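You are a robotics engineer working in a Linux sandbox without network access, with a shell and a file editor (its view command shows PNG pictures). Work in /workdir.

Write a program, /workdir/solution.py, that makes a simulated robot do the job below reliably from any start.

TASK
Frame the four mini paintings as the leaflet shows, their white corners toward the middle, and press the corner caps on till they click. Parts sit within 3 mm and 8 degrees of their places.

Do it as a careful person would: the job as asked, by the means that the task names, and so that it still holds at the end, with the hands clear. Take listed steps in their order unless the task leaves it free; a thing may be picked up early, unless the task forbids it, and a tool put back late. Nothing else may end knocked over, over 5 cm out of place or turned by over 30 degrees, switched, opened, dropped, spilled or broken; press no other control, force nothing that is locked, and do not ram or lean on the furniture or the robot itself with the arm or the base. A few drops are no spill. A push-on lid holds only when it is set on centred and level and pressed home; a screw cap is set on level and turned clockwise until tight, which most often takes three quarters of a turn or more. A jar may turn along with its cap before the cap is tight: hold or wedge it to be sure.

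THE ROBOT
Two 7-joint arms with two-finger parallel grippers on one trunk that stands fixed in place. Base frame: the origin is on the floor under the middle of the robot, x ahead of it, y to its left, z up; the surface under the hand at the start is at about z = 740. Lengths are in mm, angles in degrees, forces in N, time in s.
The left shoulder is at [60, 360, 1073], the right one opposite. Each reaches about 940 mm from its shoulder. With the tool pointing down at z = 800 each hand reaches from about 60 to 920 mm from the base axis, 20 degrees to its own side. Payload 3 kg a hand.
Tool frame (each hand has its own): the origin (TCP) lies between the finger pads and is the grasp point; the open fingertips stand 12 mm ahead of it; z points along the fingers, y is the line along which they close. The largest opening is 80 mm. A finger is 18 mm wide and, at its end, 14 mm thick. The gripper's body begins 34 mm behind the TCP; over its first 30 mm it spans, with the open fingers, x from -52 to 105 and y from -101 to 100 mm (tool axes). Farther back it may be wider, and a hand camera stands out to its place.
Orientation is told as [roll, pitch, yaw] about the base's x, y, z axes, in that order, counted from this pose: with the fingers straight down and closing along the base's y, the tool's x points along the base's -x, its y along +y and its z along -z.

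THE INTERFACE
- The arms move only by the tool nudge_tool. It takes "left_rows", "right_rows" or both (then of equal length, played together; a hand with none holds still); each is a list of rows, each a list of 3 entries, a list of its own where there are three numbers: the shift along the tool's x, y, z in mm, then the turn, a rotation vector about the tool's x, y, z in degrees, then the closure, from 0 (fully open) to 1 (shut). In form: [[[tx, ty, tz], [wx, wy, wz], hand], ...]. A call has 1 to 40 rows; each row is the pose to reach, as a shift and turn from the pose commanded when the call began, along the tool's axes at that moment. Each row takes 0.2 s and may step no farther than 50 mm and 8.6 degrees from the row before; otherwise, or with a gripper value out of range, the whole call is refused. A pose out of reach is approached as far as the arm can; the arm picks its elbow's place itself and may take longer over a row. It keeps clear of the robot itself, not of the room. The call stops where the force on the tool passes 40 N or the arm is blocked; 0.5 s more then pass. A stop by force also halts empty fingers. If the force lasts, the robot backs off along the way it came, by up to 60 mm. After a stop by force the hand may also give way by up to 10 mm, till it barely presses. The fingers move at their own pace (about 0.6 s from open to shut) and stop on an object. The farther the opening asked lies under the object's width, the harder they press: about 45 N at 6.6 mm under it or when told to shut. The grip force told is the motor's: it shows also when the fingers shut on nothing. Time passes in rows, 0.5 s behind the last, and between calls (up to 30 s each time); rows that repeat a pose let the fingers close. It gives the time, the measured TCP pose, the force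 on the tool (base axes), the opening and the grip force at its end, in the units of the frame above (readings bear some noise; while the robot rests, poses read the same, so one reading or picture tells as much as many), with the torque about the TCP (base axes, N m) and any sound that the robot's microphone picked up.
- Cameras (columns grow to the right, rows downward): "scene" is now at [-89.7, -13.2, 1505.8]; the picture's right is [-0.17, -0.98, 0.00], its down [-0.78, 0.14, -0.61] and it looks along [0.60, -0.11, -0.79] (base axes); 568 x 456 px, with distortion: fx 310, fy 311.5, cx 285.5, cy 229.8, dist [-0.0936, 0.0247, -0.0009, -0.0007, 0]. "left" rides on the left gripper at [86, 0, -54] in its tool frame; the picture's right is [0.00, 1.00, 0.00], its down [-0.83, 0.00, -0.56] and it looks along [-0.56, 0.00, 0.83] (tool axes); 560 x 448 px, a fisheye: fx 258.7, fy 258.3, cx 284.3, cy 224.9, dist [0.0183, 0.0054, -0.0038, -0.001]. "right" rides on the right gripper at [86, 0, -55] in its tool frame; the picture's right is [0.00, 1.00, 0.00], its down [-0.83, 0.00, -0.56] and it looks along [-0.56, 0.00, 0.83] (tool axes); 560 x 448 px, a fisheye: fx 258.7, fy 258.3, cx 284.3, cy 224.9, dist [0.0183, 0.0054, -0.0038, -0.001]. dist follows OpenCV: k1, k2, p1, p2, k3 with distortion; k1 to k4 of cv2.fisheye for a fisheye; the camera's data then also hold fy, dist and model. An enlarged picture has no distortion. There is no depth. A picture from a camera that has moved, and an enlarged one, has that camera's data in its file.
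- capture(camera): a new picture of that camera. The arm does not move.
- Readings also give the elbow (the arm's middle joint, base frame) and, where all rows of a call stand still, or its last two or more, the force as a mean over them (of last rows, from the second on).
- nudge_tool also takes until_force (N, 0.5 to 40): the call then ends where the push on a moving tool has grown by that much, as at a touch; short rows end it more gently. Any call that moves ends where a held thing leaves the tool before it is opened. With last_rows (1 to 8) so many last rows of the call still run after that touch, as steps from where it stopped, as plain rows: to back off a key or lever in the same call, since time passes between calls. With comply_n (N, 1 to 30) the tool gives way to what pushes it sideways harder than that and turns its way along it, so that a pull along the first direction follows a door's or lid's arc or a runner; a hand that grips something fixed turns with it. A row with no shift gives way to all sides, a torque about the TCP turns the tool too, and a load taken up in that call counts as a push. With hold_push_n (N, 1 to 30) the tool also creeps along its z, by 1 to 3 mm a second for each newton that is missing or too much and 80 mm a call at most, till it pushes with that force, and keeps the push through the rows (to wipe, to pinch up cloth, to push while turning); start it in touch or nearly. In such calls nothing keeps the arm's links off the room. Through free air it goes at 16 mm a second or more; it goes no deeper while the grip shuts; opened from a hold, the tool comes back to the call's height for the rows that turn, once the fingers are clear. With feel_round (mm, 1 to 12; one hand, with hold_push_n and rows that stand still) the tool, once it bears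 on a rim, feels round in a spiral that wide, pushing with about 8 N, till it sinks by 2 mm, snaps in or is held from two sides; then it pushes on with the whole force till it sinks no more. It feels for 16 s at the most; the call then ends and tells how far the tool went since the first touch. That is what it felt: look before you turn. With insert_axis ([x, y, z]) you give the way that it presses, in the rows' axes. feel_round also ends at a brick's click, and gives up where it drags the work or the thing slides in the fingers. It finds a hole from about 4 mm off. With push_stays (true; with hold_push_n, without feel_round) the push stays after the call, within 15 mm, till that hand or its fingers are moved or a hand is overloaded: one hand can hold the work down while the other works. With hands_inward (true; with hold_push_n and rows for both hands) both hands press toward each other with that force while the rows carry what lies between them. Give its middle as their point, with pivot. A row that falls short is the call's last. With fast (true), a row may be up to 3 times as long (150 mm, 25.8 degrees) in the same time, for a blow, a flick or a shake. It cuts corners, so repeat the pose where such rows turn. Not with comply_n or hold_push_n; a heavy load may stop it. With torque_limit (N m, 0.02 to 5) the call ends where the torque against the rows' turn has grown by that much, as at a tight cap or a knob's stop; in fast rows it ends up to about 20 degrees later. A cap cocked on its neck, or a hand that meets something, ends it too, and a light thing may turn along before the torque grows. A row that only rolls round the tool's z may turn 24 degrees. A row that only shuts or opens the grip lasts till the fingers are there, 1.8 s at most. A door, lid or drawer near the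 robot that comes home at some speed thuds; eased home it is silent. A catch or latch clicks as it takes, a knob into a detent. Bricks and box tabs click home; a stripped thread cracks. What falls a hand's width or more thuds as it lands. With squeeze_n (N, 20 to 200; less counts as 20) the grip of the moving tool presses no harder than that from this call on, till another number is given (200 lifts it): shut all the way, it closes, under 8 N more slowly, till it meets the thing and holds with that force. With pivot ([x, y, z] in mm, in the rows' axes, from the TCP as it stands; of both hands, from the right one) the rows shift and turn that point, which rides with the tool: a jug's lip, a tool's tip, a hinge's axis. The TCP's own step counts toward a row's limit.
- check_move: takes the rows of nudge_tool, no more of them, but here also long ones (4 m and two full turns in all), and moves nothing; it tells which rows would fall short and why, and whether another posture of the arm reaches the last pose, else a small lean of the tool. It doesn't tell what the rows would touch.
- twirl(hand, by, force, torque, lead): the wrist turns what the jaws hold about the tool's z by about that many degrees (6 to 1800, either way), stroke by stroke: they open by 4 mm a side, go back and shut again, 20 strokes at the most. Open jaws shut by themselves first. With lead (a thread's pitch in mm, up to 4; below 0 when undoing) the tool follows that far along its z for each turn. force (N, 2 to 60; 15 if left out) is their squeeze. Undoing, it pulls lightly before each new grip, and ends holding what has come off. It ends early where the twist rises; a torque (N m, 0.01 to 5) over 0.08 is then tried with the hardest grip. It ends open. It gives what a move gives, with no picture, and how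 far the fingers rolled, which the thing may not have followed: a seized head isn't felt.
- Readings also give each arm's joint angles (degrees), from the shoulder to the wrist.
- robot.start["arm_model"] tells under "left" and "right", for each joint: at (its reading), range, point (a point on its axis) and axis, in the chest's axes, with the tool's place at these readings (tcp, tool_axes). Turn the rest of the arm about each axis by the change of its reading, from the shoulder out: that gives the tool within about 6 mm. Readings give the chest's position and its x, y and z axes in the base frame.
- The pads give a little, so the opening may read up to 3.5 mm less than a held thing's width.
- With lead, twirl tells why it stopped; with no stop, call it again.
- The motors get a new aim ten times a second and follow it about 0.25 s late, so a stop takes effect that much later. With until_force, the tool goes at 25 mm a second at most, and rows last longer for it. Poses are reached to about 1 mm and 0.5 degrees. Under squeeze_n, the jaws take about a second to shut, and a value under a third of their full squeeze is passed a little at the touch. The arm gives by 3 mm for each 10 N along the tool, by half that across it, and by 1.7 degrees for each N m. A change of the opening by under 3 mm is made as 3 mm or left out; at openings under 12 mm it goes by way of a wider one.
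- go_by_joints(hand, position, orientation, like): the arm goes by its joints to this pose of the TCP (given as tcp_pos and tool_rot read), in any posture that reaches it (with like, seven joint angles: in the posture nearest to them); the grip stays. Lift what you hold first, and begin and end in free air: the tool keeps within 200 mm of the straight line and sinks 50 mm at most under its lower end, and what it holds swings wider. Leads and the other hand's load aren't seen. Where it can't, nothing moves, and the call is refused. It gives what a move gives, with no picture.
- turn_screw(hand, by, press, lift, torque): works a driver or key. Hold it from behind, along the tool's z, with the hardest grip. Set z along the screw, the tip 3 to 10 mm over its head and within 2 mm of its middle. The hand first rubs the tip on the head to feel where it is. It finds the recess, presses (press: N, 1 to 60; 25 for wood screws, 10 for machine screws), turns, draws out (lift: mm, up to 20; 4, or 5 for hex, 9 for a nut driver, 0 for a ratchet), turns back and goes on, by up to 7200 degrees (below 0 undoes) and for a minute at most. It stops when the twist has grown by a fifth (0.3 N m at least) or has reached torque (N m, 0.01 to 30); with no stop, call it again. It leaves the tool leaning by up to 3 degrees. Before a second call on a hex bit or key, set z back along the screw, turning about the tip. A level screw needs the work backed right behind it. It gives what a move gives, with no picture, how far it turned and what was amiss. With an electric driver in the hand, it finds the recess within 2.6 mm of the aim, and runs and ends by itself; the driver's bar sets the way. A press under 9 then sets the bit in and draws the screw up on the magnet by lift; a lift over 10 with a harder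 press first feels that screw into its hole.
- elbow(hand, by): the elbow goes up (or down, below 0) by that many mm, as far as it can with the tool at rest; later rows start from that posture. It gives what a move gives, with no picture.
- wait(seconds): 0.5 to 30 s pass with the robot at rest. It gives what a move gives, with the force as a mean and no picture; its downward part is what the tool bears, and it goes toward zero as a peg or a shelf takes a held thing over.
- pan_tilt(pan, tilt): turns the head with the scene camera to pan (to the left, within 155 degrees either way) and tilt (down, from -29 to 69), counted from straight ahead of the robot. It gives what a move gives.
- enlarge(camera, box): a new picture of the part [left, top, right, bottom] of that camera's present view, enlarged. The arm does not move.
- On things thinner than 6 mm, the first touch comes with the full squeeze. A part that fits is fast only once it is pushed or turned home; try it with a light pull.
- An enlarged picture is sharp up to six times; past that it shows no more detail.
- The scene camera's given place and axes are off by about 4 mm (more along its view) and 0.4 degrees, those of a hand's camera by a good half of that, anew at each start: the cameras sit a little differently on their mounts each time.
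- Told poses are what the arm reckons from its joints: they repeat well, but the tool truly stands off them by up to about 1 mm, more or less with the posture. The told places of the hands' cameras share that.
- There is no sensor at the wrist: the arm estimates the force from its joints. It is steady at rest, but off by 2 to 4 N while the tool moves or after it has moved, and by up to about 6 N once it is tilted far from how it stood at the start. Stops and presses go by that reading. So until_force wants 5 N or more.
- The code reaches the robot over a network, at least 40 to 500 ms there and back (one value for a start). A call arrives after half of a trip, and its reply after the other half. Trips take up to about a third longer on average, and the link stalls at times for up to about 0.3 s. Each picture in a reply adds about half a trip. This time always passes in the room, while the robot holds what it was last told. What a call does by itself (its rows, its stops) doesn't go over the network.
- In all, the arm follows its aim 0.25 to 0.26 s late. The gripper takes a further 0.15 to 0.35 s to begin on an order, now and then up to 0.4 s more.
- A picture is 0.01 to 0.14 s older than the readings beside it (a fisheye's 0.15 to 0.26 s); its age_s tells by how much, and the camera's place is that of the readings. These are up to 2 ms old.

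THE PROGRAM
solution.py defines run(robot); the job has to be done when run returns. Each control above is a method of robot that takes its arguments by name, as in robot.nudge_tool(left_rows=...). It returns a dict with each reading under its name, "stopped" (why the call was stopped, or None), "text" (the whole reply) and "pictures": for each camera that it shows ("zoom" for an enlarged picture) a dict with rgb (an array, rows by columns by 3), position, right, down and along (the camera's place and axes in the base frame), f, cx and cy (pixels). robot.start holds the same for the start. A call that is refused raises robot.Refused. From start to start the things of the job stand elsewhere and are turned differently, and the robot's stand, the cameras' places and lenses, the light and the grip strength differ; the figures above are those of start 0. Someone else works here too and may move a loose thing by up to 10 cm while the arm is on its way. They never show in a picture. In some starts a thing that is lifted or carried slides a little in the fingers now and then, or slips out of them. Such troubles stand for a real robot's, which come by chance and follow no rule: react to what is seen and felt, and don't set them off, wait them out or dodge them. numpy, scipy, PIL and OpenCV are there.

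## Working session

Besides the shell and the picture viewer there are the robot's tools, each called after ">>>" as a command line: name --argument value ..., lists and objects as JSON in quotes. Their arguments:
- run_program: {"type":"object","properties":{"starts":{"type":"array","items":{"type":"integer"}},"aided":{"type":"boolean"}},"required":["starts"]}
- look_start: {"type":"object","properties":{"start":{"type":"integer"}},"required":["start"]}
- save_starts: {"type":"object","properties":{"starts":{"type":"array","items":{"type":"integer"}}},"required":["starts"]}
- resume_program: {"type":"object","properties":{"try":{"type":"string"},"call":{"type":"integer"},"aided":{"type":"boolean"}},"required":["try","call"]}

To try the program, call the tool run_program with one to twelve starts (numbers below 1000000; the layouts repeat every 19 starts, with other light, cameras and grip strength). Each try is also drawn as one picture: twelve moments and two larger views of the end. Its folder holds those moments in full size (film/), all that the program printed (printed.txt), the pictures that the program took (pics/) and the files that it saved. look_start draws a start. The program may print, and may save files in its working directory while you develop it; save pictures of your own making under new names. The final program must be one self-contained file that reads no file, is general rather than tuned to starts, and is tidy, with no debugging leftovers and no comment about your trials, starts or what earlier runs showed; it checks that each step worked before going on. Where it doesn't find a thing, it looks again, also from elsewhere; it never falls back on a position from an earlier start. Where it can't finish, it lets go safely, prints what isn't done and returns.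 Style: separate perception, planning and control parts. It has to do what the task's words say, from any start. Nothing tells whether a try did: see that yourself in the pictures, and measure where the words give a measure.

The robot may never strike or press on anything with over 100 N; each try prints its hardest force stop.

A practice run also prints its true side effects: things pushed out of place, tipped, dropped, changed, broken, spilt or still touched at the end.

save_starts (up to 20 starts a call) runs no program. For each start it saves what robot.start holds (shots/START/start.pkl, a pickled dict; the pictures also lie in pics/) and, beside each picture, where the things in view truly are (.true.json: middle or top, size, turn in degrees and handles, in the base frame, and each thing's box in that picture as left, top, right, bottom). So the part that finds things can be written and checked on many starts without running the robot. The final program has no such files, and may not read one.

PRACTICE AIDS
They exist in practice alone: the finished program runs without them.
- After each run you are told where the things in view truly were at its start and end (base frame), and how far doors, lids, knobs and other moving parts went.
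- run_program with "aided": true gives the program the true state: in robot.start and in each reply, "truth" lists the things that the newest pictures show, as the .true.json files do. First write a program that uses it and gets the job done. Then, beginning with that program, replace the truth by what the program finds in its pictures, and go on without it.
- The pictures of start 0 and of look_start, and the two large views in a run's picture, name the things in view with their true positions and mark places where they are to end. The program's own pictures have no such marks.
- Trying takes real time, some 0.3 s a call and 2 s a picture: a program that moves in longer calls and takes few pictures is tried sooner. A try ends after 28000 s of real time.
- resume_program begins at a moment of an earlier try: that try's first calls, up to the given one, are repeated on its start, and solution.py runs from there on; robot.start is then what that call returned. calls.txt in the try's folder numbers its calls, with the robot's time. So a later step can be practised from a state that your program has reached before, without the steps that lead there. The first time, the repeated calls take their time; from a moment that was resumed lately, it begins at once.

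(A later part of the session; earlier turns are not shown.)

View /workdir/v/scenes0.png

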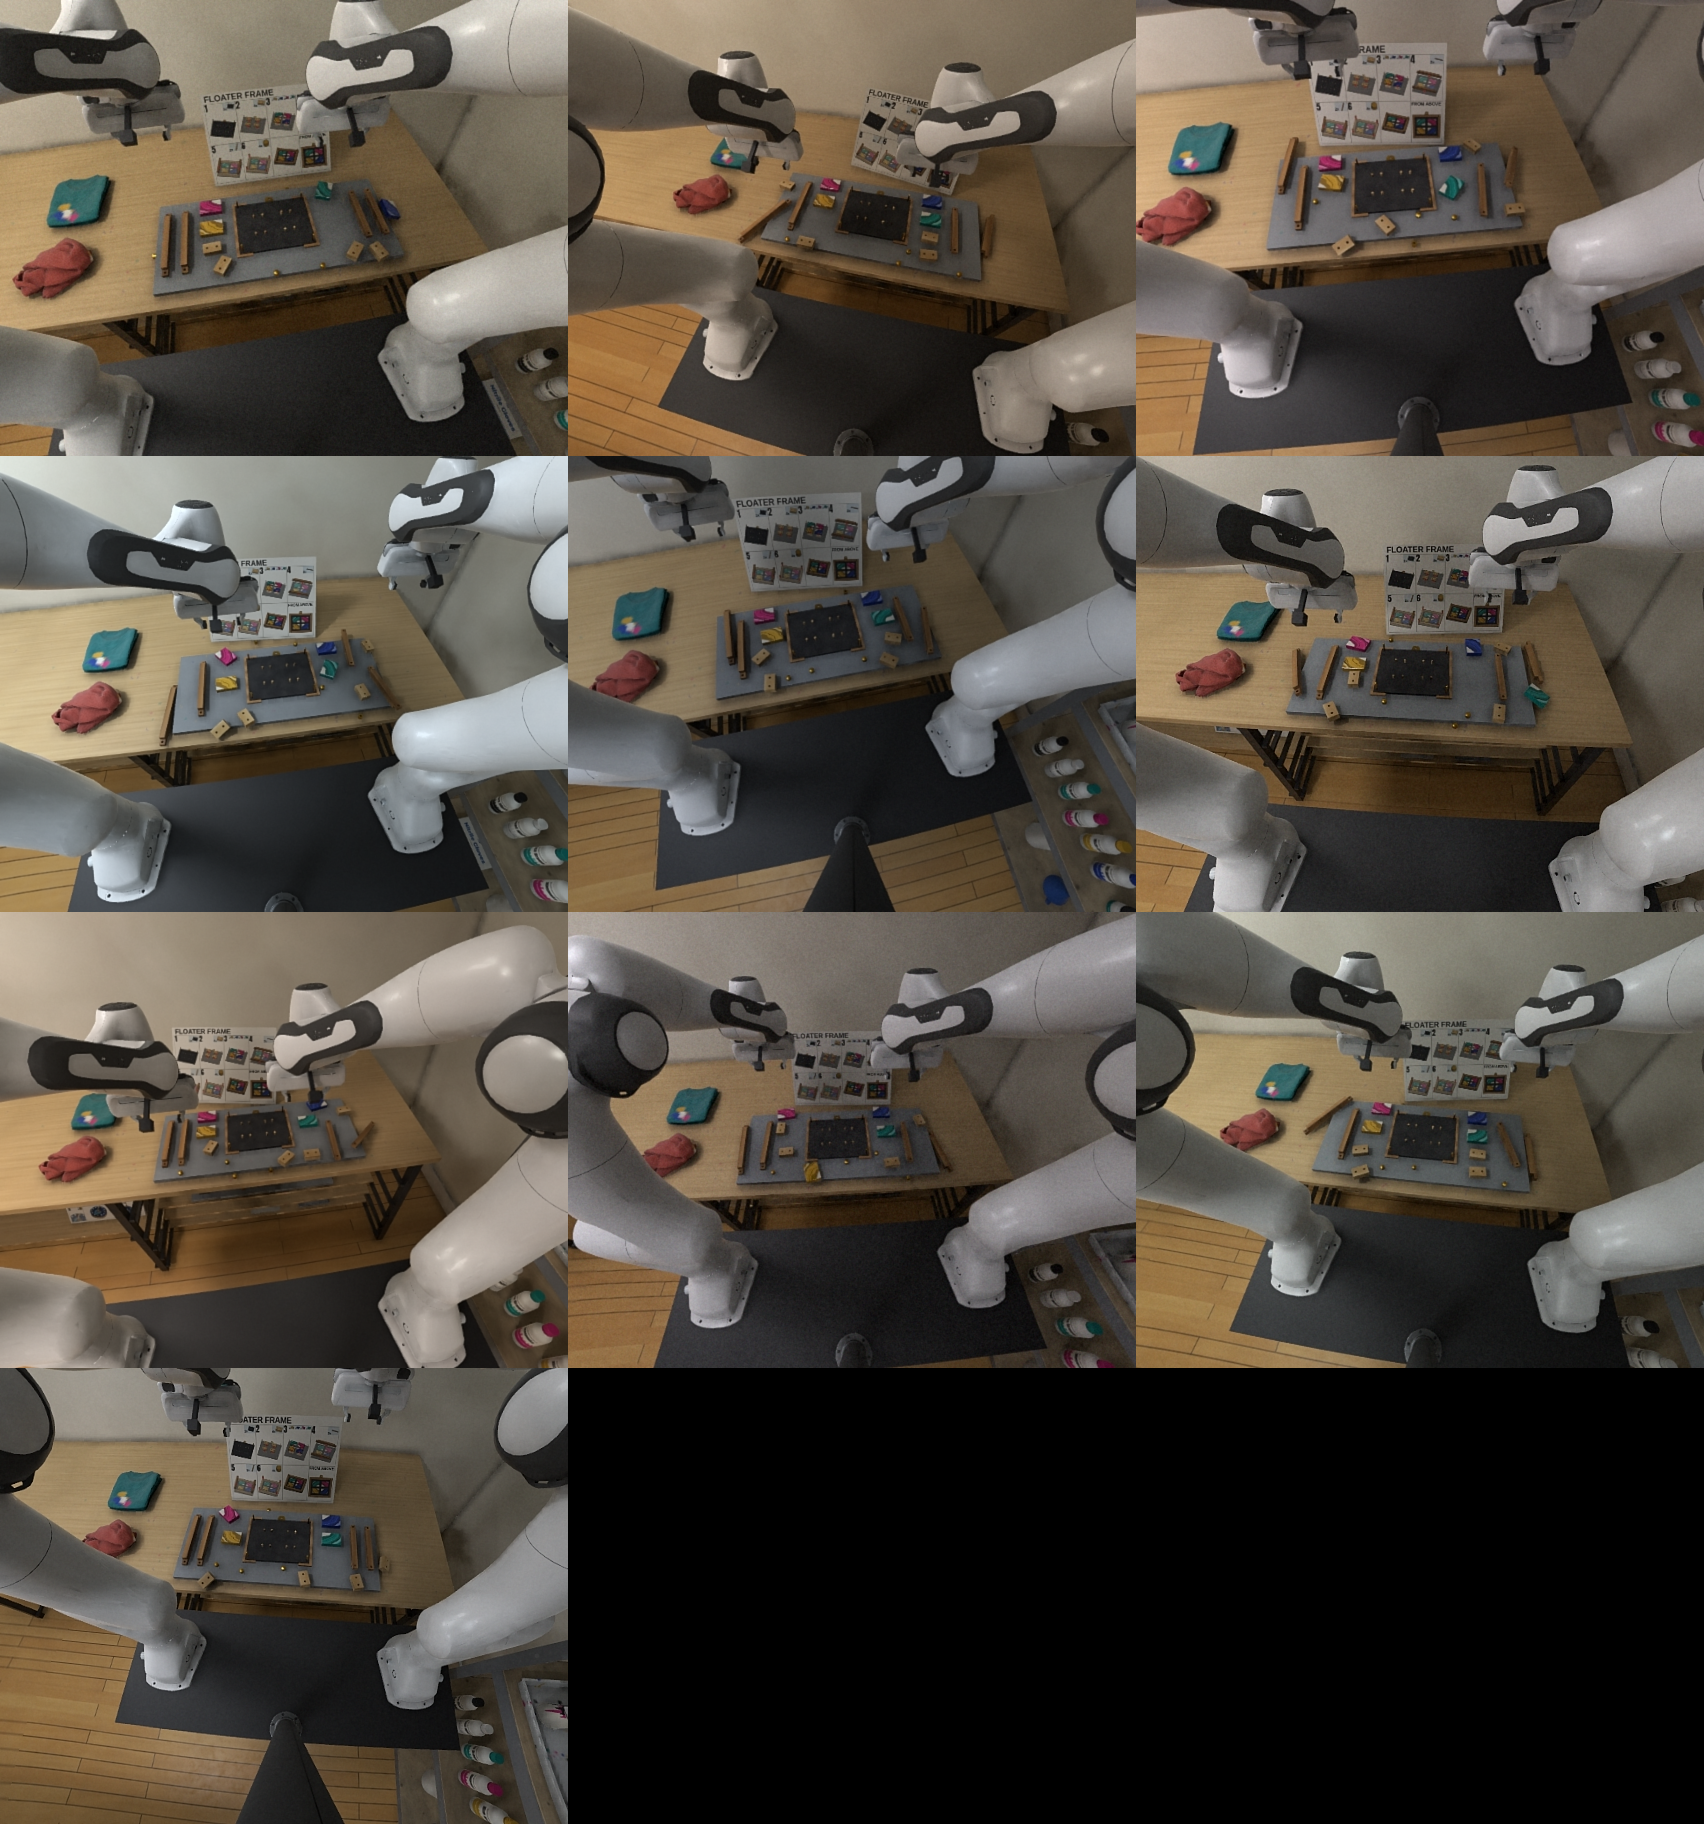

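View /workdir/v/scenes1.png

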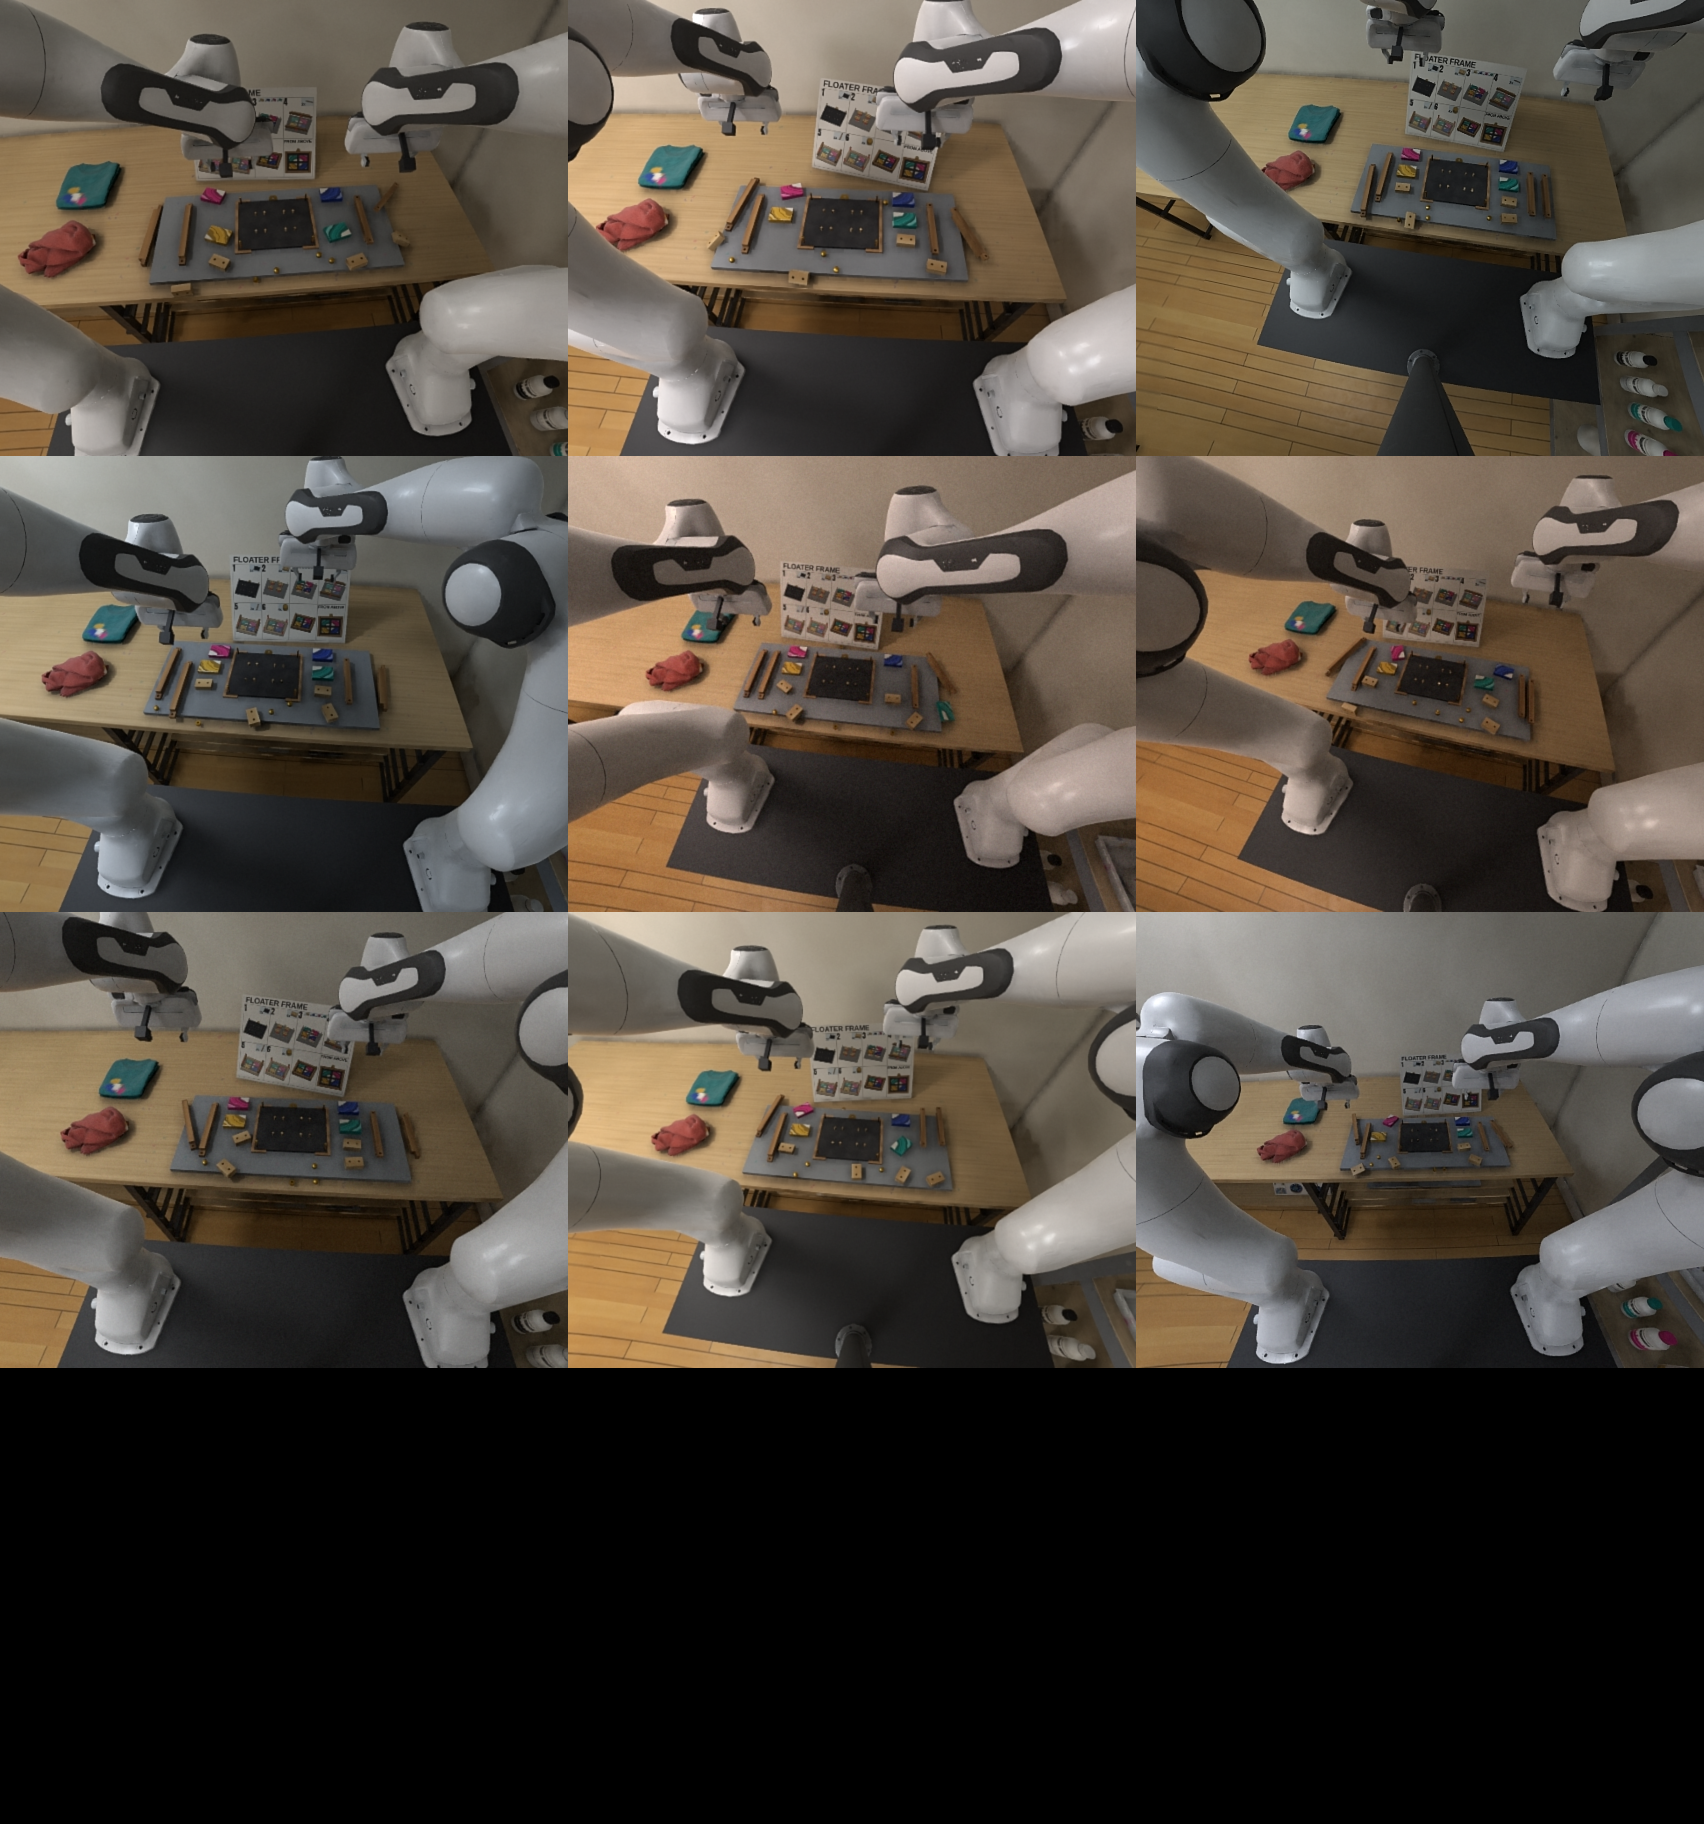

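```bash
cd /workdir; tail -n +120 all_truth.txt | sed -e 's/\.0//g' -e 's/ {}//' -e 's/ mini painting//' -e 's/\[\(70, 50, 16\|15, 15, 14\|226, 18, 24\|186, 18, 24\|52, 32, 20\)\] //'
```

```text
START 7 [650.6, 244.3, 994.4] [0, 0, 0] [506.1, -192.4, 1046.3] [0, 0, 0] [-4.1, 53.1] [0.1, -0.2, 1073.1]
    blue [618, -164, 766] -94 0 [758, 774]
    corner cap [314, -223, 747] 92 88 [737, 758]
    corner cap [359, 251, 765] -69 0 [758, 771]
    corner cap [386, -9, 765] 95 0 [758, 771]
    corner cap [417, -122, 765] 167 0 [758, 771]
    gold [350, 113, 766] -166 0 [758, 774]
    long rail [469, 378, 770] -174 0 [758, 782]
    long rail [485, 290, 770] 0 0 [758, 782]
    pink [634, 231, 766] -83 0 [758, 774]
    short rail [422, -365, 749] 10 90 [740, 758]
    short rail [457, -239, 770] 179 0 [758, 782]
    spacer block [370, -170, 768] -85 0 [758, 778]
    spacer block [438, 210, 768] -87 0 [758, 778]
    spacer block [552, 242, 768] -1 0 [758, 778]
    spacer block [561, -314, 768] 11 0 [758, 778]
    teal [515, -170, 766] 90 0 [758, 774]
START 8 [503.5, 210.5, 1026] [0, 0.1, 0] [557.1, -239.9, 1005.1] [0.1, 0, 0] [6.9, 55] [-0.1, -0.1, 1073]
    blue [550, -120, 766] -90 0 [758, 774]
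    corner cap [290, -207, 765] 77 0 [758, 771]
    corner cap [307, 190, 765] 16 0 [758, 771]
    corner cap [319, 86, 765] -9 0 [758, 771]
    corner cap [603, 171, 747] 88 87 [737, 758]
    gold [465, 260, 766] -90 0 [758, 774]
    long rail [435, 340, 770] 0 0 [758, 782]
    long rail [509, 447, 767] -40 11 [740, 794]
    pink [557, 244, 766] 89 0 [758, 774]
    short rail [418, -306, 749] -178 90 [740, 758]
    short rail [440, -225, 770] -164 0 [758, 782]
    spacer block [280, 257, 768] 117 0 [758, 778]
    spacer block [320, -120, 768] -85 0 [758, 778]
    spacer block [360, 277, 768] 104 0 [758, 778]
    spacer block [388, -120, 768] -94 0 [758, 778]
    teal [465, -120, 766] 90 0 [758, 774]
START 9 [568.9, 269.6, 1086.5] [0, 0, 0.1] [652.6, -164.1, 1095.2] [-0.1, 0, 0.1] [4.4, 65.7] [0, 0, 1073]
    blue [550, -120, 766] -90 0 [758, 774]
    corner cap [311, 188, 765] -83 0 [758, 771]
    corner cap [330, 280, 765] 4 0 [758, 771]
    corner cap [332, 45, 765] 139 0 [758, 771]
    corner cap [607, 125, 747] -100 0 [740, 753]
    gold [445, 245, 766] -93 0 [758, 774]
    long rail [435, 340, 770] 0 0 [758, 782]
    long rail [435, 395, 770] 0 0 [758, 782]
    pink [557, 275, 766] -134 0 [758, 774]
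    short rail [435, -255, 770] 0 0 [758, 782]
    short rail [435, -200, 770] 0 0 [758, 782]
    spacer block [267, 303, 765] -50 33 [740, 789]
    spacer block [293, -27, 768] 15 0 [758, 778]
    spacer block [294, -205, 768] -167 0 [758, 778]
    spacer block [382, -313, 757] -11 35 [740, 775]
    teal [465, -120, 766] 90 0 [758, 774]
START 10 [480.2, 68.8, 1020] [0, 0, 0] [435.8, -286.7, 1048.9] [0, 0, 0] [-5.1, 53.1] [-0.1, 0.1, 1072.9]
    blue [600, -220, 766] -90 0 [758, 774]
    corner cap [317, 35, 747] -88 87 [737, 758]
    corner cap [334, -24, 765] 62 0 [758, 771]
    corner cap [352, -181, 765] 92 0 [758, 771]
    corner cap [374, -148, 765] 157 0 [758, 771]
    gold [463, 140, 766] 67 0 [758, 774]
    long rail [485, 240, 770] 0 0 [758, 782]
    long rail [500, 356, 749] 176 90 [740, 758]
    pink [627, 166, 766] 69 0 [758, 774]
    short rail [485, -300, 770] 0 0 [758, 782]
    short rail [574, -401, 767] -41 16 [737, 798]
    spacer block [297, 233, 756] 94 90 [740, 772]
    spacer block [340, -249, 768] -73 0 [758, 778]
    spacer block [368, 133, 768] -117 0 [758, 778]
    spacer block [410, -402, 762] -97 30 [740, 785]
    teal [447, -213, 766] -75 0 [758, 774]
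START 11 [600.1, 326.5, 1017.2] [-0.1, -0.1, 0.1] [503.1, -112.4, 1071] [0, 0, 0] [3.3, 53.4] [-0.1, 0, 1073]
    blue [600, -120, 766] -90 0 [758, 774]
    corner cap [335, 73, 765] -66 0 [758, 771]
    corner cap [348, 370, 765] -89 0 [758, 771]
    corner cap [383, 113, 765] 52 0 [758, 771]
    corner cap [587, -64, 765] 92 0 [758, 771]
    gold [515, 260, 766] -90 0 [758, 774]
    long rail [485, 340, 770] 0 0 [758, 782]
    long rail [560, 394, 770] 171 0 [758, 782]
    pink [616, 245, 766] 108 0 [758, 774]
    short rail [476, -310, 764] -153 18 [737, 791]
    short rail [485, -200, 770] 0 0 [758, 782]
    spacer block [309, 173, 759] 84 47 [740, 777]
    spacer block [355, -201, 768] -101 0 [758, 778]
    spacer block [408, 438, 765] 134 33 [740, 789]
    spacer block [438, -120, 768] -94 0 [758, 778]
    teal [515, -120, 766] 90 0 [758, 774]
START 12 [602.7, 169.3, 1098.4] [0, 0.1, 0] [567.8, -333, 1082.3] [0, 0, 0] [8.8, 64.7] [0.1, -0.1, 1072.9]
    blue [550, -220, 766] -90 0 [758, 774]
    corner cap [284, 53, 765] -150 0 [758, 771]
    corner cap [316, -155, 765] 135 0 [758, 771]
    corner cap [325, 59, 765] 44 0 [758, 771]
    floater frame leaflet [760, -8, 873] [420, 193, 265] -95 0 [740, 1005]
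    gold [465, 160, 766] -90 0 [758, 774]
    long rail [368, 285, 770] -175 0 [758, 782]
    long rail [435, 240, 770] 0 0 [758, 782]
    pink [550, 160, 766] 90 0 [758, 774]
    short rail [435, -355, 770] 0 0 [758, 782]
    short rail [435, -300, 770] 0 0 [758, 782]
    spacer block [266, 112, 764] -2 37 [740, 788]
    spacer block [320, -220, 768] -85 0 [758, 778]
    spacer block [388, -220, 768] -94 0 [758, 778]
    spacer block [388, 160, 768] -87 0 [758, 778]
    teal [465, -220, 766] 90 0 [758, 774]
START 13 [465.1, 299.9, 1006.6] [-0.1, 0, 0.2] [663.2, -24.7, 1059.1] [0, -0.1, 0] [4.2, 51.4] [0, -0, 1073]
    blue [650, -70, 766] -90 0 [758, 774]
    corner cap [356, 300, 747] -130 180 [740, 753]
    corner cap [389, 438, 765] -101 0 [758, 771]
    corner cap [404, 83, 765] -73 0 [758, 771]
    corner cap [437, 30, 765] -86 0 [758, 771]
    gold [565, 310, 766] -90 0 [758, 774]
    long rail [472, 382, 770] 2 0 [758, 782]
    long rail [535, 445, 770] 0 0 [758, 782]
    pink [640, 291, 766] -90 0 [758, 774]
    short rail [535, -150, 770] 0 0 [758, 782]
    short rail [538, -269, 749] -5 90 [740, 758]
    spacer block [378, 135, 768] -159 0 [758, 778]
    spacer block [410, -90, 768] -157 0 [758, 778]
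    spacer block [488, -70, 768] -94 0 [758, 778]
    spacer block [488, 310, 768] -87 0 [758, 778]
    teal [565, -70, 766] 90 0 [758, 774]
START 14 [391.1, 377.9, 1060.6] [0, 0.1, 0] [408.9, -34.2, 1083.6] [0, 0, 0] [6.8, 55.8] [0.1, 0, 1072.9]
    blue [550, -70, 766] -90 0 [758, 774]
    corner cap [255, 111, 747] -10 180 [740, 753]
    corner cap [256, -79, 747] -86 180 [740, 753]
    corner cap [278, 322, 765] -8 0 [758, 771]
    corner cap [614, 144, 747] 67 180 [740, 753]
    gold [465, 310, 766] -90 0 [758, 774]
    long rail [435, 390, 770] 0 0 [758, 782]
    long rail [435, 445, 770] 0 0 [758, 782]
    pink [550, 310, 766] 90 0 [758, 774]
    short rail [435, -150, 770] 0 0 [758, 782]
    short rail [510, -250, 767] -146 19 [737, 798]
    spacer block [281, 253, 768] 149 0 [758, 778]
    spacer block [298, -146, 768] 141 0 [758, 778]
    spacer block [373, -73, 768] 91 0 [758, 778]
    spacer block [378, 314, 768] 59 0 [758, 778]
    teal [351, -258, 760] -167 22 [740, 779]
START 15 [461, 269.2, 1013] [0, 0, 0.1] [571.4, -168.3, 1099.5] [0, 0, 0] [14.1, 53.1] [-0.1, -0.1, 1073]
    blue [587, -139, 766] 79 0 [758, 774]
    corner cap [343, -11, 765] -59 0 [758, 771]
    corner cap [352, 72, 765] 176 0 [758, 771]
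    corner cap [373, 158, 765] 48 0 [758, 771]
    corner cap [387, -29, 765] 84 0 [758, 771]
    gold [498, 300, 766] -88 0 [758, 774]
    long rail [485, 390, 770] 0 0 [758, 782]
    long rail [527, 487, 768] -23 18 [740, 797]
    pink [587, 286, 766] 24 0 [758, 774]
    short rail [468, -238, 770] 179 0 [758, 782]
    short rail [485, -205, 770] 0 0 [758, 782]
    spacer block [299, 372, 756] -98 90 [740, 772]
    spacer block [341, -106, 768] -114 0 [758, 778]
    spacer block [419, 340, 768] -97 0 [758, 778]
    spacer block [436, -99, 768] -109 0 [758, 778]
    teal [515, -70, 766] 90 0 [758, 774]
START 16 [553.8, 343.2, 1090] [0, 0, 0] [621.8, -166.5, 1022.1] [0, 0, 0] [3.1, 51.5] [-0.2, 0, 1073]
    blue [650, -170, 766] -90 0 [758, 774]
    corner cap [355, 11, 747] 101 180 [740, 753]
    corner cap [365, -59, 747] 143 0 [740, 753]
    corner cap [400, 274, 765] 163 0 [758, 771]
    corner cap [407, -54, 765] 87 0 [758, 771]
    gold [565, 210, 766] -90 0 [758, 774]
    long rail [535, 290, 770] 0 0 [758, 782]
    long rail [552, 364, 770] -158 0 [758, 782]
    pink [650, 210, 766] 90 0 [758, 774]
    short rail [535, -250, 770] 0 0 [758, 782]
    short rail [558, -372, 749] 1 90 [740, 758]
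    spacer block [381, 205, 768] 50 0 [758, 778]
    spacer block [420, -170, 768] -85 0 [758, 778]
    spacer block [488, -170, 768] -94 0 [758, 778]
    spacer block [494, 176, 768] -61 0 [758, 778]
    teal [565, -170, 766] 90 0 [758, 774]
START 17 [471.4, 264.4, 1065.8] [0, 0, 0] [570.9, -116.6, 1086.5] [0, 0, 0.1] [4.9, 54.7] [0, 0.1, 1073.1]
    blue [550, -120, 766] -90 0 [758, 774]
    corner cap [281, 236, 765] 57 0 [758, 771]
    corner cap [325, 203, 765] -85 0 [758, 771]
    corner cap [326, -52, 765] 109 0 [758, 771]
    corner cap [605, 111, 747] 95 0 [740, 753]
    gold [465, 260, 766] -90 0 [758, 774]
    long rail [435, 340, 770] 0 0 [758, 782]
    long rail [535, 397, 770] -10 0 [758, 782]
    pink [568, 271, 766] -53 0 [758, 774]
    short rail [519, -203, 770] -3 0 [758, 782]
    short rail [530, -271, 770] -2 0 [758, 782]
    spacer block [303, -231, 768] -63 0 [758, 778]
    spacer block [307, 33, 768] 5 0 [758, 778]
    spacer block [309, -122, 768] -27 0 [758, 778]
    spacer block [378, 289, 768] -96 0 [758, 778]
    teal [429, -121, 766] 141 0 [758, 774]
START 18 [621.8, 306.4, 1009.2] [0, 0, 0] [547, -212.2, 1091.8] [0, -0.1, 0.1] [-1, 45.4] [0.1, -0, 1073]
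    blue [800, -220, 766] -90 0 [758, 774]
    corner cap [518, -108, 747] 99 87 [737, 758]
    corner cap [518, -67, 747] 82 87 [737, 758]
    corner cap [538, 195, 765] 105 0 [758, 771]
    corner cap [578, 169, 765] -89 0 [758, 771]
    gold [699, 182, 766] 89 0 [758, 774]
    long rail [685, 240, 770] 0 0 [758, 782]
    long rail [766, 303, 770] -165 0 [758, 782]
    pink [814, 135, 766] 149 0 [758, 774]
    short rail [685, -300, 770] 0 0 [758, 782]
    short rail [700, -386, 770] -166 0 [758, 782]
    spacer block [515, 248, 763] 111 36 [740, 786]
    spacer block [541, 100, 768] 29 0 [758, 778]
    spacer block [548, -240, 768] 61 0 [758, 778]
    spacer block [623, -203, 768] -81 0 [758, 778]
    teal [715, -220, 766] 90 0 [758, 774]
```

```bash
cd /workdir; cat > solution.py <<'EOF'
import numpy as np, cv2, pickle
from scipy.spatial.transform import Rotation as Rot
R0=np.diag([-1.,1,-1])
def Rof(rpy): return Rot.from_euler('xyz',rpy,degrees=True).as_matrix()@R0
class Arm:
    def __init__(s,robot,side):
        s.r=robot; s.side=side
        s.p=np.array(robot.start[side+'_tcp_pos']); s.R=Rof(robot.start[side+'_tool_rot']); s.g=0
    def go(s,p,R=None,g=None,**kw):
        R=s.R if R is None else R; g=s.g if g is None else g
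        d=s.R.T@(np.array(p)-s.p); w=Rot.from_matrix(s.R.T@R).as_rotvec(degrees=True)
        n=int(max(1,np.ceil(np.linalg.norm(d)/40),np.ceil(np.linalg.norm(w)/8)))
        rows=[[list(d*(i+1)/n),list(w*(i+1)/n),g] for i in range(n)]
        rows.append(rows[-1])
        out=s.r.nudge_tool(**{s.side+'_rows':rows},**kw)
        s.p=np.array(p,float); s.R=R; s.g=g
        print(out['text']); print(out.keys(), out['pictures'].keys())
        return out
def save(name,out,cam):
    p=out['pictures'][cam]
    cv2.imwrite(name+'.png',p['rgb'][...,::-1]); print(name,{k:(v if k!='rgb' else v.shape) for k,v in p.items()})
def run(robot):
    L=Arm(robot,'left'); R=Arm(robot,'right')
    R.go([450,-400,1075])
    o=robot.enlarge(camera='scene',box=[195,80,345,200]); print(o['text']); save('leaf_scene',o,'zoom')
    o=robot.enlarge(camera='scene',box=[220,175,340,275]); save('board_scene',o,'zoom')
    R.go([600,-100,1000],Rof([0,-25,0]))
    o=robot.capture(camera='right'); print(o['text']); save('leaf_r',o,'right')
    o=robot.enlarge(camera='right',box=[130,60,430,300]); save('leaf_r_z',o,'zoom')
    o=robot.enlarge(camera='right',box=[130,60,290,200]); save('leaf_r_z1',o,'zoom')
    o=robot.enlarge(camera='right',box=[270,60,430,200]); save('leaf_r_z2',o,'zoom')
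    o=robot.enlarge(camera='right',box=[130,160,290,300]); save('leaf_r_z3',o,'zoom')
    o=robot.enlarge(camera='right',box=[270,160,430,300]); save('leaf_r_z4',o,'zoom')
    R.go([500,-80,900],Rof([0,0,0]))
    o=robot.capture(camera='right'); save('board_r',o,'right')
    o=robot.enlarge(camera='right',box=[130,20,430,260]); save('board_r_z',o,'zoom')
EOF
```

```text
(no output)
```

>>> run_program --starts '[0]' --aided true

```text
start 0: the program ran to its end; ended at 13 s after 13 calls; force stops 0; side effects: none; picture: runs/002_start0/film.png
truly, at the start (base frame, mm): spacer block middle [438.0, 110.0, 768.0], turned -87.0 degrees; teal mini painting middle [607.0, -267.0, 766.0], turned -24.0 degrees; spacer block middle [342.0, -362.0, 768.0], turned -161.0 degrees; pink mini painting middle [600.0, 110.0, 766.0], turned 90.0 degrees; spacer block middle [375.0, 83.0, 768.0], turned 149.0 degrees; blue mini painting middle [496.0, -461.0, 757.0], turned 179.0 degrees; spacer block middle [356.0, -295.0, 768.0], turned -42.0 degrees; gold mini painting middle [515.0, 110.0, 766.0], turned -90.0 degrees; long rail middle [485.0, 190.0, 770.0], turned 0.0 degrees; short rail middle [485.0, -350.0, 770.0], turned 0.0 degrees; long rail middle [485.0, 245.0, 770.0], turned 0.0 degrees; short rail middle [485.0, -405.0, 770.0], turned 0.0 degrees; corner cap middle [457.0, 287.0, 747.0], turned -4.0 degrees; corner cap middle [653.0, -149.0, 747.0], turned -91.0 degrees; corner cap middle [329.0, -193.0, 765.0], turned 81.0 degrees; corner cap middle [330.0, -61.0, 765.0], turned -80.0 degrees
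truly, at the end (base frame, mm): spacer block middle [438.0, 110.0, 768.0], turned -87.0 degrees; teal mini painting middle [607.0, -267.0, 766.0], turned -24.0 degrees; spacer block middle [342.0, -362.0, 768.0], turned -161.0 degrees; pink mini painting middle [600.0, 110.0, 766.0], turned 90.0 degrees; spacer block middle [375.0, 83.0, 768.0], turned 149.0 degrees; blue mini painting middle [496.0, -461.0, 757.0], turned 179.0 degrees; spacer block middle [356.0, -295.0, 768.0], turned -42.0 degrees; gold mini painting middle [515.0, 110.0, 766.0], turned -90.0 degrees; long rail middle [485.0, 190.0, 770.0], turned 0.0 degrees; short rail middle [485.0, -350.0, 770.0], turned 0.0 degrees; long rail middle [485.0, 245.0, 770.0], turned 0.0 degrees; short rail middle [485.0, -405.0, 770.0], turned 0.0 degrees; corner cap middle [457.0, 287.0, 747.0], turned -4.0 degrees; corner cap middle [653.0, -149.0, 747.0], turned -91.0 degrees; corner cap middle [329.0, -193.0, 765.0], turned 81.0 degrees; corner cap middle [330.0, -61.0, 765.0], turned -80.0 degrees
), 'f': 699.4, 'cx': 44.2, 'cy': 605.9, 'age_s': 0.242, 'rgb': (560, 560, 3)}
leaf_r_z3 {'position': array([ 497.8, -100.6, 1012.3]), 'right': array([-7.0e-04,  1.0e+00,  4.6e-03]), 'down': array([ 0.5119, -0.0036,  0.859 ]), 'along': array([ 0.859 ,  0.0029, -0.5119]), 'f': 780.9, 'cx': 542.2, 'cy': 261.0, 'age_s': 0.24, 'rgb': (560, 560, 3)}
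leaf_r_z4 {'position': array([ 497.8, -100.6, 1012.3]), 'right': array([-7.0e-04,  1.0e+00,  4.6e-03]), 'down': array([ 0.5119, -0.0036,  0.859 ]), 'along': array([ 0.859 ,  0.0029, -0.5119]), 'f': 796.2, 'cx': 45.2, 'cy': 261.0, 'age_s': 0.258, 'rgb': (560, 560, 3)}
clock: 11.5
left_tcp_pos: [537.7, 196.8, 1096.4]
left_tool_rot: [0.0, 0.0, 0.0]
left_contact_force: [-0.3, 0.6, 1.4]
left_ft_torque: [0.07, 0.05, 0.08]
left_finger_gap: 80.1
left_finger_force: 0.1
left_joint angles: [12.0, -8.5, 6.6, 124.4, 1.1, 64.0, 18.0]
left_elbow: [91.9, 343.9, 1398.0]
right_tcp_pos: [499.7, -80.1, 900.5]
right_tool_rot: [0.0, -0.1, -0.1]
right_contact_force: [0.3, 0.6, 0.7]
right_ft_torque: [-0.2, -0.04, 0.02]
right_finger_gap: 80.1
right_finger_force: 0.0
right_joint angles: [8.9, 11.6, 23.3, 133.0, -7.9, 36.5, 38.2]
right_elbow: [190.9, -306.1, 1367.1]
right joints allow a turn about the tool's z of: [80.0, -280.0]
chest position: [-0.0, -0.0, 1072.9]
chest axes: [[1.0, 0.0, 0.0], [0.0, 1.0, 0.0], [0.0, 0.0, 1.0]]
head pan, tilt: [-10.0, 52.5]
dict_keys(['stopped', 'text', 'clock', 'left_tcp_pos', 'left_tool_rot', 'left_contact_force', 'left_ft_torque', 'left_finger_gap', 'left_finger_force', 'left_joint angles', 'left_elbow', 'right_tcp_pos', 'right_tool_rot', 'right_contact_force', 'right_ft_torque', 'right_finger_gap', 'right_finger_force', 'right_joint angles', 'right_elbow', "right joints allow a turn about the tool's z of", 'chest position', 'chest axes', 'head pan, tilt', 'truth', 'pictures']) dict_keys([])
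board_r {'position': array([413.2, -80.1, 954.6]), 'right': array([-4.0e-04,  1.0e+00, -1.2e-03]), 'down': array([0.8261, 0.001 , 0.5636]), 'along': array([ 5.636e-01, -8.000e-04, -8.261e-01]), 'f': 258.7, 'cx': 284.3, 'cy': 224.9, 'fy': 258.3, 'dist': array([ 0.0183,  0.0054, -0.0038, -0.001 ]), 'model': 'fisheye', 'age_s': 0.23, 'rgb': (448, 560, 3)}
board_r_z {'position': array([413.3, -80.1, 954.6]), 'right': array([-4.0e-04,  1.0e+00, -1.2e-03]), 'down': array([0.826 , 0.001 , 0.5637]), 'along': array([ 5.637e-01, -8.000e-04, -8.260e-01]), 'f': 328.3, 'cx': 290.6, 'cy': 447.8, 'age_s': 0.262, 'rgb': (560, 560, 3)}
```

```bash
cd /workdir; ls -R runs/002_start0; cat runs/002_start0/calls.txt; head -70 runs/002_start0/printed.txt
```

```text
runs/002_start0:
board_r.png
board_r_z.png
board_scene.png
calls.txt
film
film.png
leaf_r.png
leaf_r_z.png
leaf_r_z1.png
leaf_r_z2.png
leaf_r_z3.png
leaf_r_z4.png
leaf_scene.png
pics
printed.txt
solution.py

runs/002_start0/film:
00_0s.png
01_0s.png
02_6s.png
03_6s.png
04_6s.png
05_6s.png
06_12s.png
07_12s.png
08_12s.png
09_12s.png
10_13s.png
11_13s.png

runs/002_start0/pics:
000_left.json
000_left.png
000_right.json
000_right.png
000_scene.json
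000_scene.png
002_zoom.json
002_zoom.png
003_zoom.json
003_zoom.png
006_right.json
006_right.png
007_zoom.json
007_zoom.png
008_zoom.json
008_zoom.png
009_zoom.json
009_zoom.png
010_zoom.json
010_zoom.png
011_zoom.json
011_zoom.png
014_right.json
014_right.png
015_zoom.json
015_zoom.png
1 1.9 s nudge_tool
2 2.3 s enlarge
3 2.9 s enlarge
4 6.0 s nudge_tool
5 6.4 s capture
6 7.0 s enlarge
7 7.6 s enlarge
8 8.2 s enlarge
9 8.8 s enlarge
10 9.4 s enlarge
11 11.5 s nudge_tool
12 11.9 s capture
13 12.5 s enlarge
clock: 1.9
left_tcp_pos: [537.7, 196.5, 1096.5]
left_tool_rot: [0.0, 0.0, 0.0]
left_contact_force: [-0.4, 1.5, 0.5]
left_ft_torque: [0.06, -0.14, 0.08]
left_finger_gap: 80.1
left_finger_force: 0.1
left_joint angles: [12.0, -8.4, 6.6, 124.4, 1.1, 64.0, 18.1]
left_elbow: [92.2, 343.0, 1398.0]
right_tcp_pos: [449.9, -400.3, 1074.9]
right_tool_rot: [0.1, 0.0, 0.1]
right_contact_force: [1.1, -0.3, 0.1]
right_ft_torque: [0.04, 0.12, -0.09]
right_finger_gap: 80.1
right_finger_force: 0.0
right_joint angles: [0.2, -27.7, -5.7, 145.8, -2.9, 61.8, -3.6]
right_elbow: [-14.0, -368.8, 1391.1]
right joints allow a turn about the tool's z of: [180.0, -250.0]
chest position: [-0.1, -0.0, 1072.9]
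chest axes: [[1.0, -0.0001, 0.0], [0.0001, 1.0, 0.0], [0.0, 0.0, 1.0]]
head pan, tilt: [-10.0, 52.5]
dict_keys(['stopped', 'text', 'clock', 'left_tcp_pos', 'left_tool_rot', 'left_contact_force', 'left_ft_torque', 'left_finger_gap', 'left_finger_force', 'left_joint angles', 'left_elbow', 'right_tcp_pos', 'right_tool_rot', 'right_contact_force', 'right_ft_torque', 'right_finger_gap', 'right_finger_force', 'right_joint angles', 'right_elbow', "right joints allow a turn about the tool's z of", 'chest position', 'chest axes', 'head pan, tilt', 'truth', 'pictures']) dict_keys([])
3.67 times; it has an f, cx and cy of its own
leaf_scene {'position': array([ -89.7,  -13.2, 1505.8]), 'right': array([-0.1742, -0.9847,  0.    ]), 'down': array([-0.7813,  0.1382, -0.6086]), 'along': array([ 0.5993, -0.106 , -0.7935]), 'f': 1137.2, 'cx': 342.5, 'cy': 561.8, 'age_s': 0.025, 'rgb': (453, 568, 3)}
board_scene {'position': array([ -89.7,  -13.2, 1505.8]), 'right': array([-0.1742, -0.9847,  0.    ]), 'down': array([-0.7813,  0.1382, -0.6086]), 'along': array([ 0.5993, -0.106 , -0.7935]), 'f': 1402.7, 'cx': 309.0, 'cy': 248.2, 'age_s': 0.023, 'rgb': (453, 568, 3)}
clock: 6.0
left_tcp_pos: [537.7, 196.8, 1096.5]
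left_tool_rot: [0.0, 0.0, 0.0]
left_contact_force: [-0.4, 0.3, 1.4]
left_ft_torque: [0.08, 0.01, 0.07]
left_finger_gap: 80.1
left_finger_force: 0.2
left_joint angles: [12.0, -8.5, 6.6, 124.4, 1.1, 64.0, 18.0]
left_elbow: [91.9, 343.9, 1398.0]
right_tcp_pos: [599.3, -100.0, 999.4]
right_tool_rot: [0.3, -25.0, -0.2]
right_contact_force: [0.4, -0.1, 1.2]
right_ft_torque: [-0.11, 0.01, 0.06]
right_finger_gap: 80.1
right_finger_force: 0.0
right_joint angles: [9.1, 6.4, 16.8, 129.2, -30.2, 24.7, 50.9]
right_elbow: [169.0, -318.1, 1377.9]
right joints allow a turn about the tool's z of: [70.0, -260.0]
chest position: [-0.0, -0.1, 1072.9]
chest axes: [[1.0, 0.0002, 0.0], [-0.0002, 1.0, 0.0001], [0.0, -0.0001, 1.0]]
head pan, tilt: [-10.0, 52.5]
dict_keys(['stopped', 'text', 'clock', 'left_tcp_pos', 'left_tool_rot', 'left_contact_force', 'left_ft_torque', 'left_finger_gap', 'left_finger_force', 'left_joint angles', 'left_elbow', 'right_tcp_pos', 'right_tool_rot', 'right_contact_force', 'right_ft_torque', 'right_finger_gap', 'right_finger_force', 'right_joint angles', 'right_elbow', "right joints allow a turn about the tool's z of", 'chest position', 'chest axes', 'head pan, tilt', 'truth', 'pictures']) dict_keys([])
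taken
leaf_r {'position': array([ 497.8, -100.5, 1012.3]), 'right': array([-6.0e-04,  1.0e+00,  4.7e-03]), 'down': array([ 0.5118, -0.0037,  0.8591]), 'along': array([ 0.8591,  0.0029, -0.5118]), 'f': 258.7, 'cx': 284.3, 'cy': 224.9, 'fy': 258.3, 'dist': array([ 0.0183,  0.0054, -0.0038, -0.001 ]), 'model': 'fisheye', 'age_s': 0.238, 'rgb': (448, 560, 3)}
leaf_r_z {'position': array([ 497.8, -100.6, 1012.3]), 'right': array([-6.0e-04,  1.0e+00,  4.6e-03]), 'down': array([ 0.5119, -0.0037,  0.859 ]), 'along': array([ 0.859 ,  0.003 , -0.5119]), 'f': 365.6, 'cx': 290.2, 'cy': 373.5, 'age_s': 0.246, 'rgb': (560, 560, 3)}
leaf_r_z1 {'position': array([ 497.8, -100.6, 1012.3]), 'right': array([-7.0e-04,  1.0e+00,  4.6e-03]), 'down': array([ 0.5119, -0.0036,  0.859 ]), 'along': array([ 0.859 ,  0.0029, -0.5119]), 'f': 683.0, 'cx': 542.4, 'cy': 603.3, 'age_s': 0.244, 'rgb': (560, 560, 3)}
leaf_r_z2 {'position': array([ 497.8, -100.6, 1012.3]), 'right': array([-7.0e-04,  1.0e+00,  4.6e-03]), 'down': array([ 0.5119, -0.0036,  0.859 ]), 'along': array([ 0.859 ,  0.0029, -0.5119]), 'f': 699.4, 'cx': 44.2, 'cy': 605.9, 'age_s': 0.242, 'rgb': (560, 560, 3)}
leaf_r_z3 {'position': array([ 497.8, -100.6, 1012.3]), 'right': array([-7.0e-04,  1.0e+00,  4.6e-03]), 'down': array([ 0.5119, -0.0036,  0.859 ]), 'along': array([ 0.859 ,  0.0029, -0.5119]), 'f': 780.9, 'cx': 542.2, 'cy': 261.0, 'age_s': 0.24, 'rgb': (560, 560, 3)}
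leaf_r_z4 {'position': array([ 497.8, -100.6, 1012.3]), 'right': array([-7.0e-04,  1.0e+00,  4.6e-03]), 'down': array([ 0.5119, -0.0036,  0.859 ]), 'along': array([ 0.859 ,  0.0029, -0.5119]), 'f': 796.2, 'cx': 45.2, 'cy': 261.0, 'age_s': 0.258, 'rgb': (560, 560, 3)}
clock: 11.5
left_tcp_pos: [537.7, 196.8, 1096.4]
left_tool_rot: [0.0, 0.0, 0.0]
left_contact_force: [-0.3, 0.6, 1.4]
left_ft_torque: [0.07, 0.05, 0.08]
left_finger_gap: 80.1
left_finger_force: 0.1
left_joint angles: [12.0, -8.5, 6.6, 124.4, 1.1, 64.0, 18.0]
left_elbow: [91.9, 343.9, 1398.0]
right_tcp_pos: [499.7, -80.1, 900.5]
right_tool_rot: [0.0, -0.1, -0.1]
right_contact_force: [0.3, 0.6, 0.7]
right_ft_torque: [-0.2, -0.04, 0.02]
right_finger_gap: 80.1
right_finger_force: 0.0
right_joint angles: [8.9, 11.6, 23.3, 133.0, -7.9, 36.5, 38.2]
```

View /workdir/runs/002_start0/film.png

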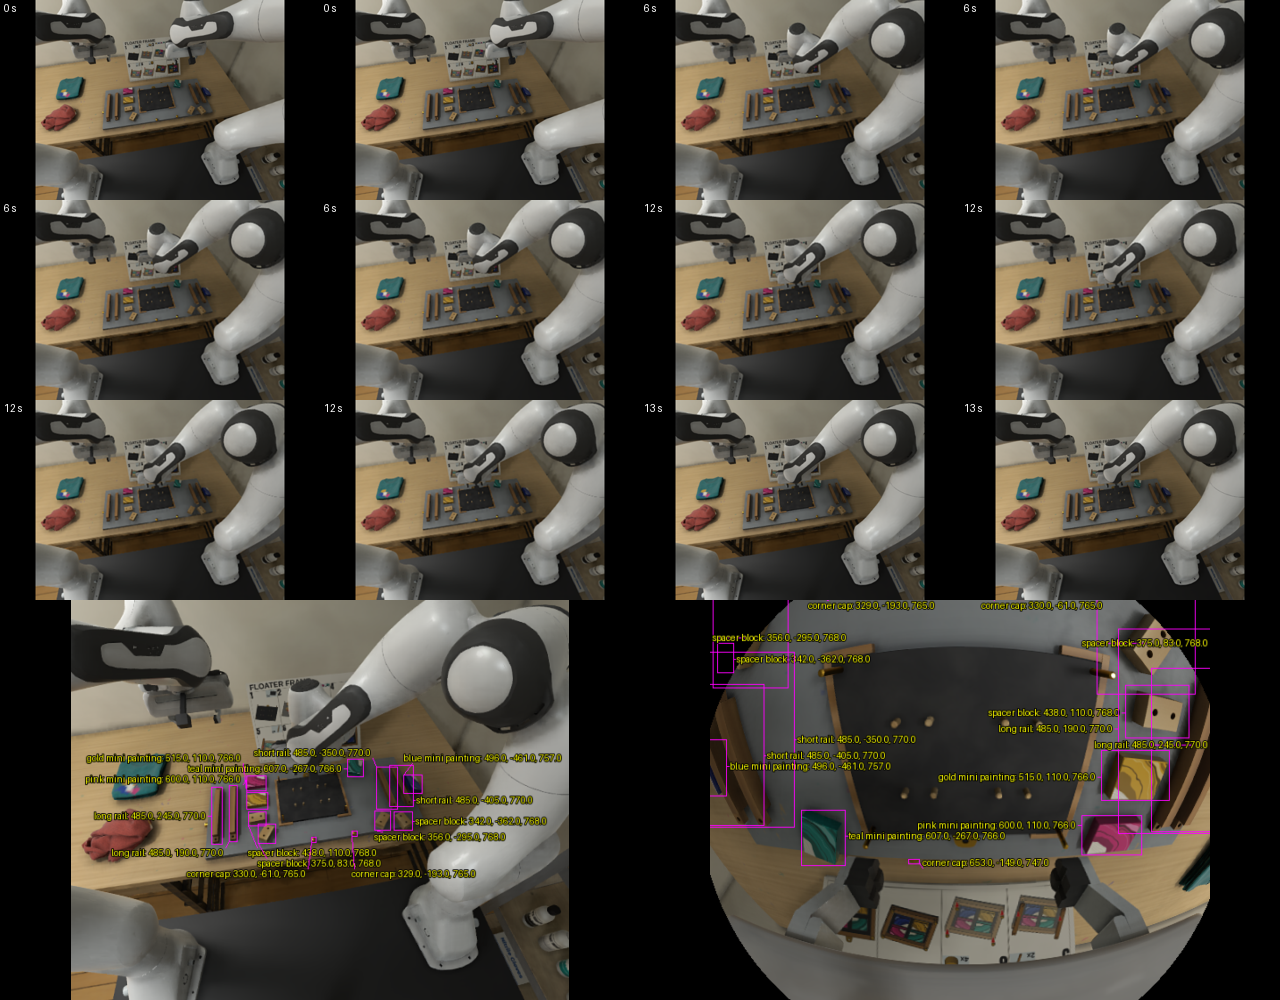

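```bash
cd /workdir; python3 -c "
import cv2,numpy as np
d='runs/002_start0/'
a=[cv2.imread(d+f'leaf_r_z{i}.png') for i in (1,2,3,4)]
im=np.vstack([np.hstack(a[:2]),np.hstack(a[2:])])[::-1,::-1]
cv2.imwrite('v/a.png',cv2.resize(im,None,fx=1.4,fy=1.4,interpolation=cv2.INTER_CUBIC))
a=[cv2.resize(cv2.imread(d+n),(900,720),interpolation=cv2.INTER_CUBIC) for n in ('leaf_scene.png','board_scene.png')]
b=[cv2.resize(cv2.imread(d+n),(900,900),interpolation=cv2.INTER_CUBIC)[::-1,::-1] for n in ('leaf_r_z.png','board_r_z.png')]
cv2.imwrite('v/b.png',np.vstack([np.hstack(a),np.hstack(b)]))
"
```

```text
(no output)
```

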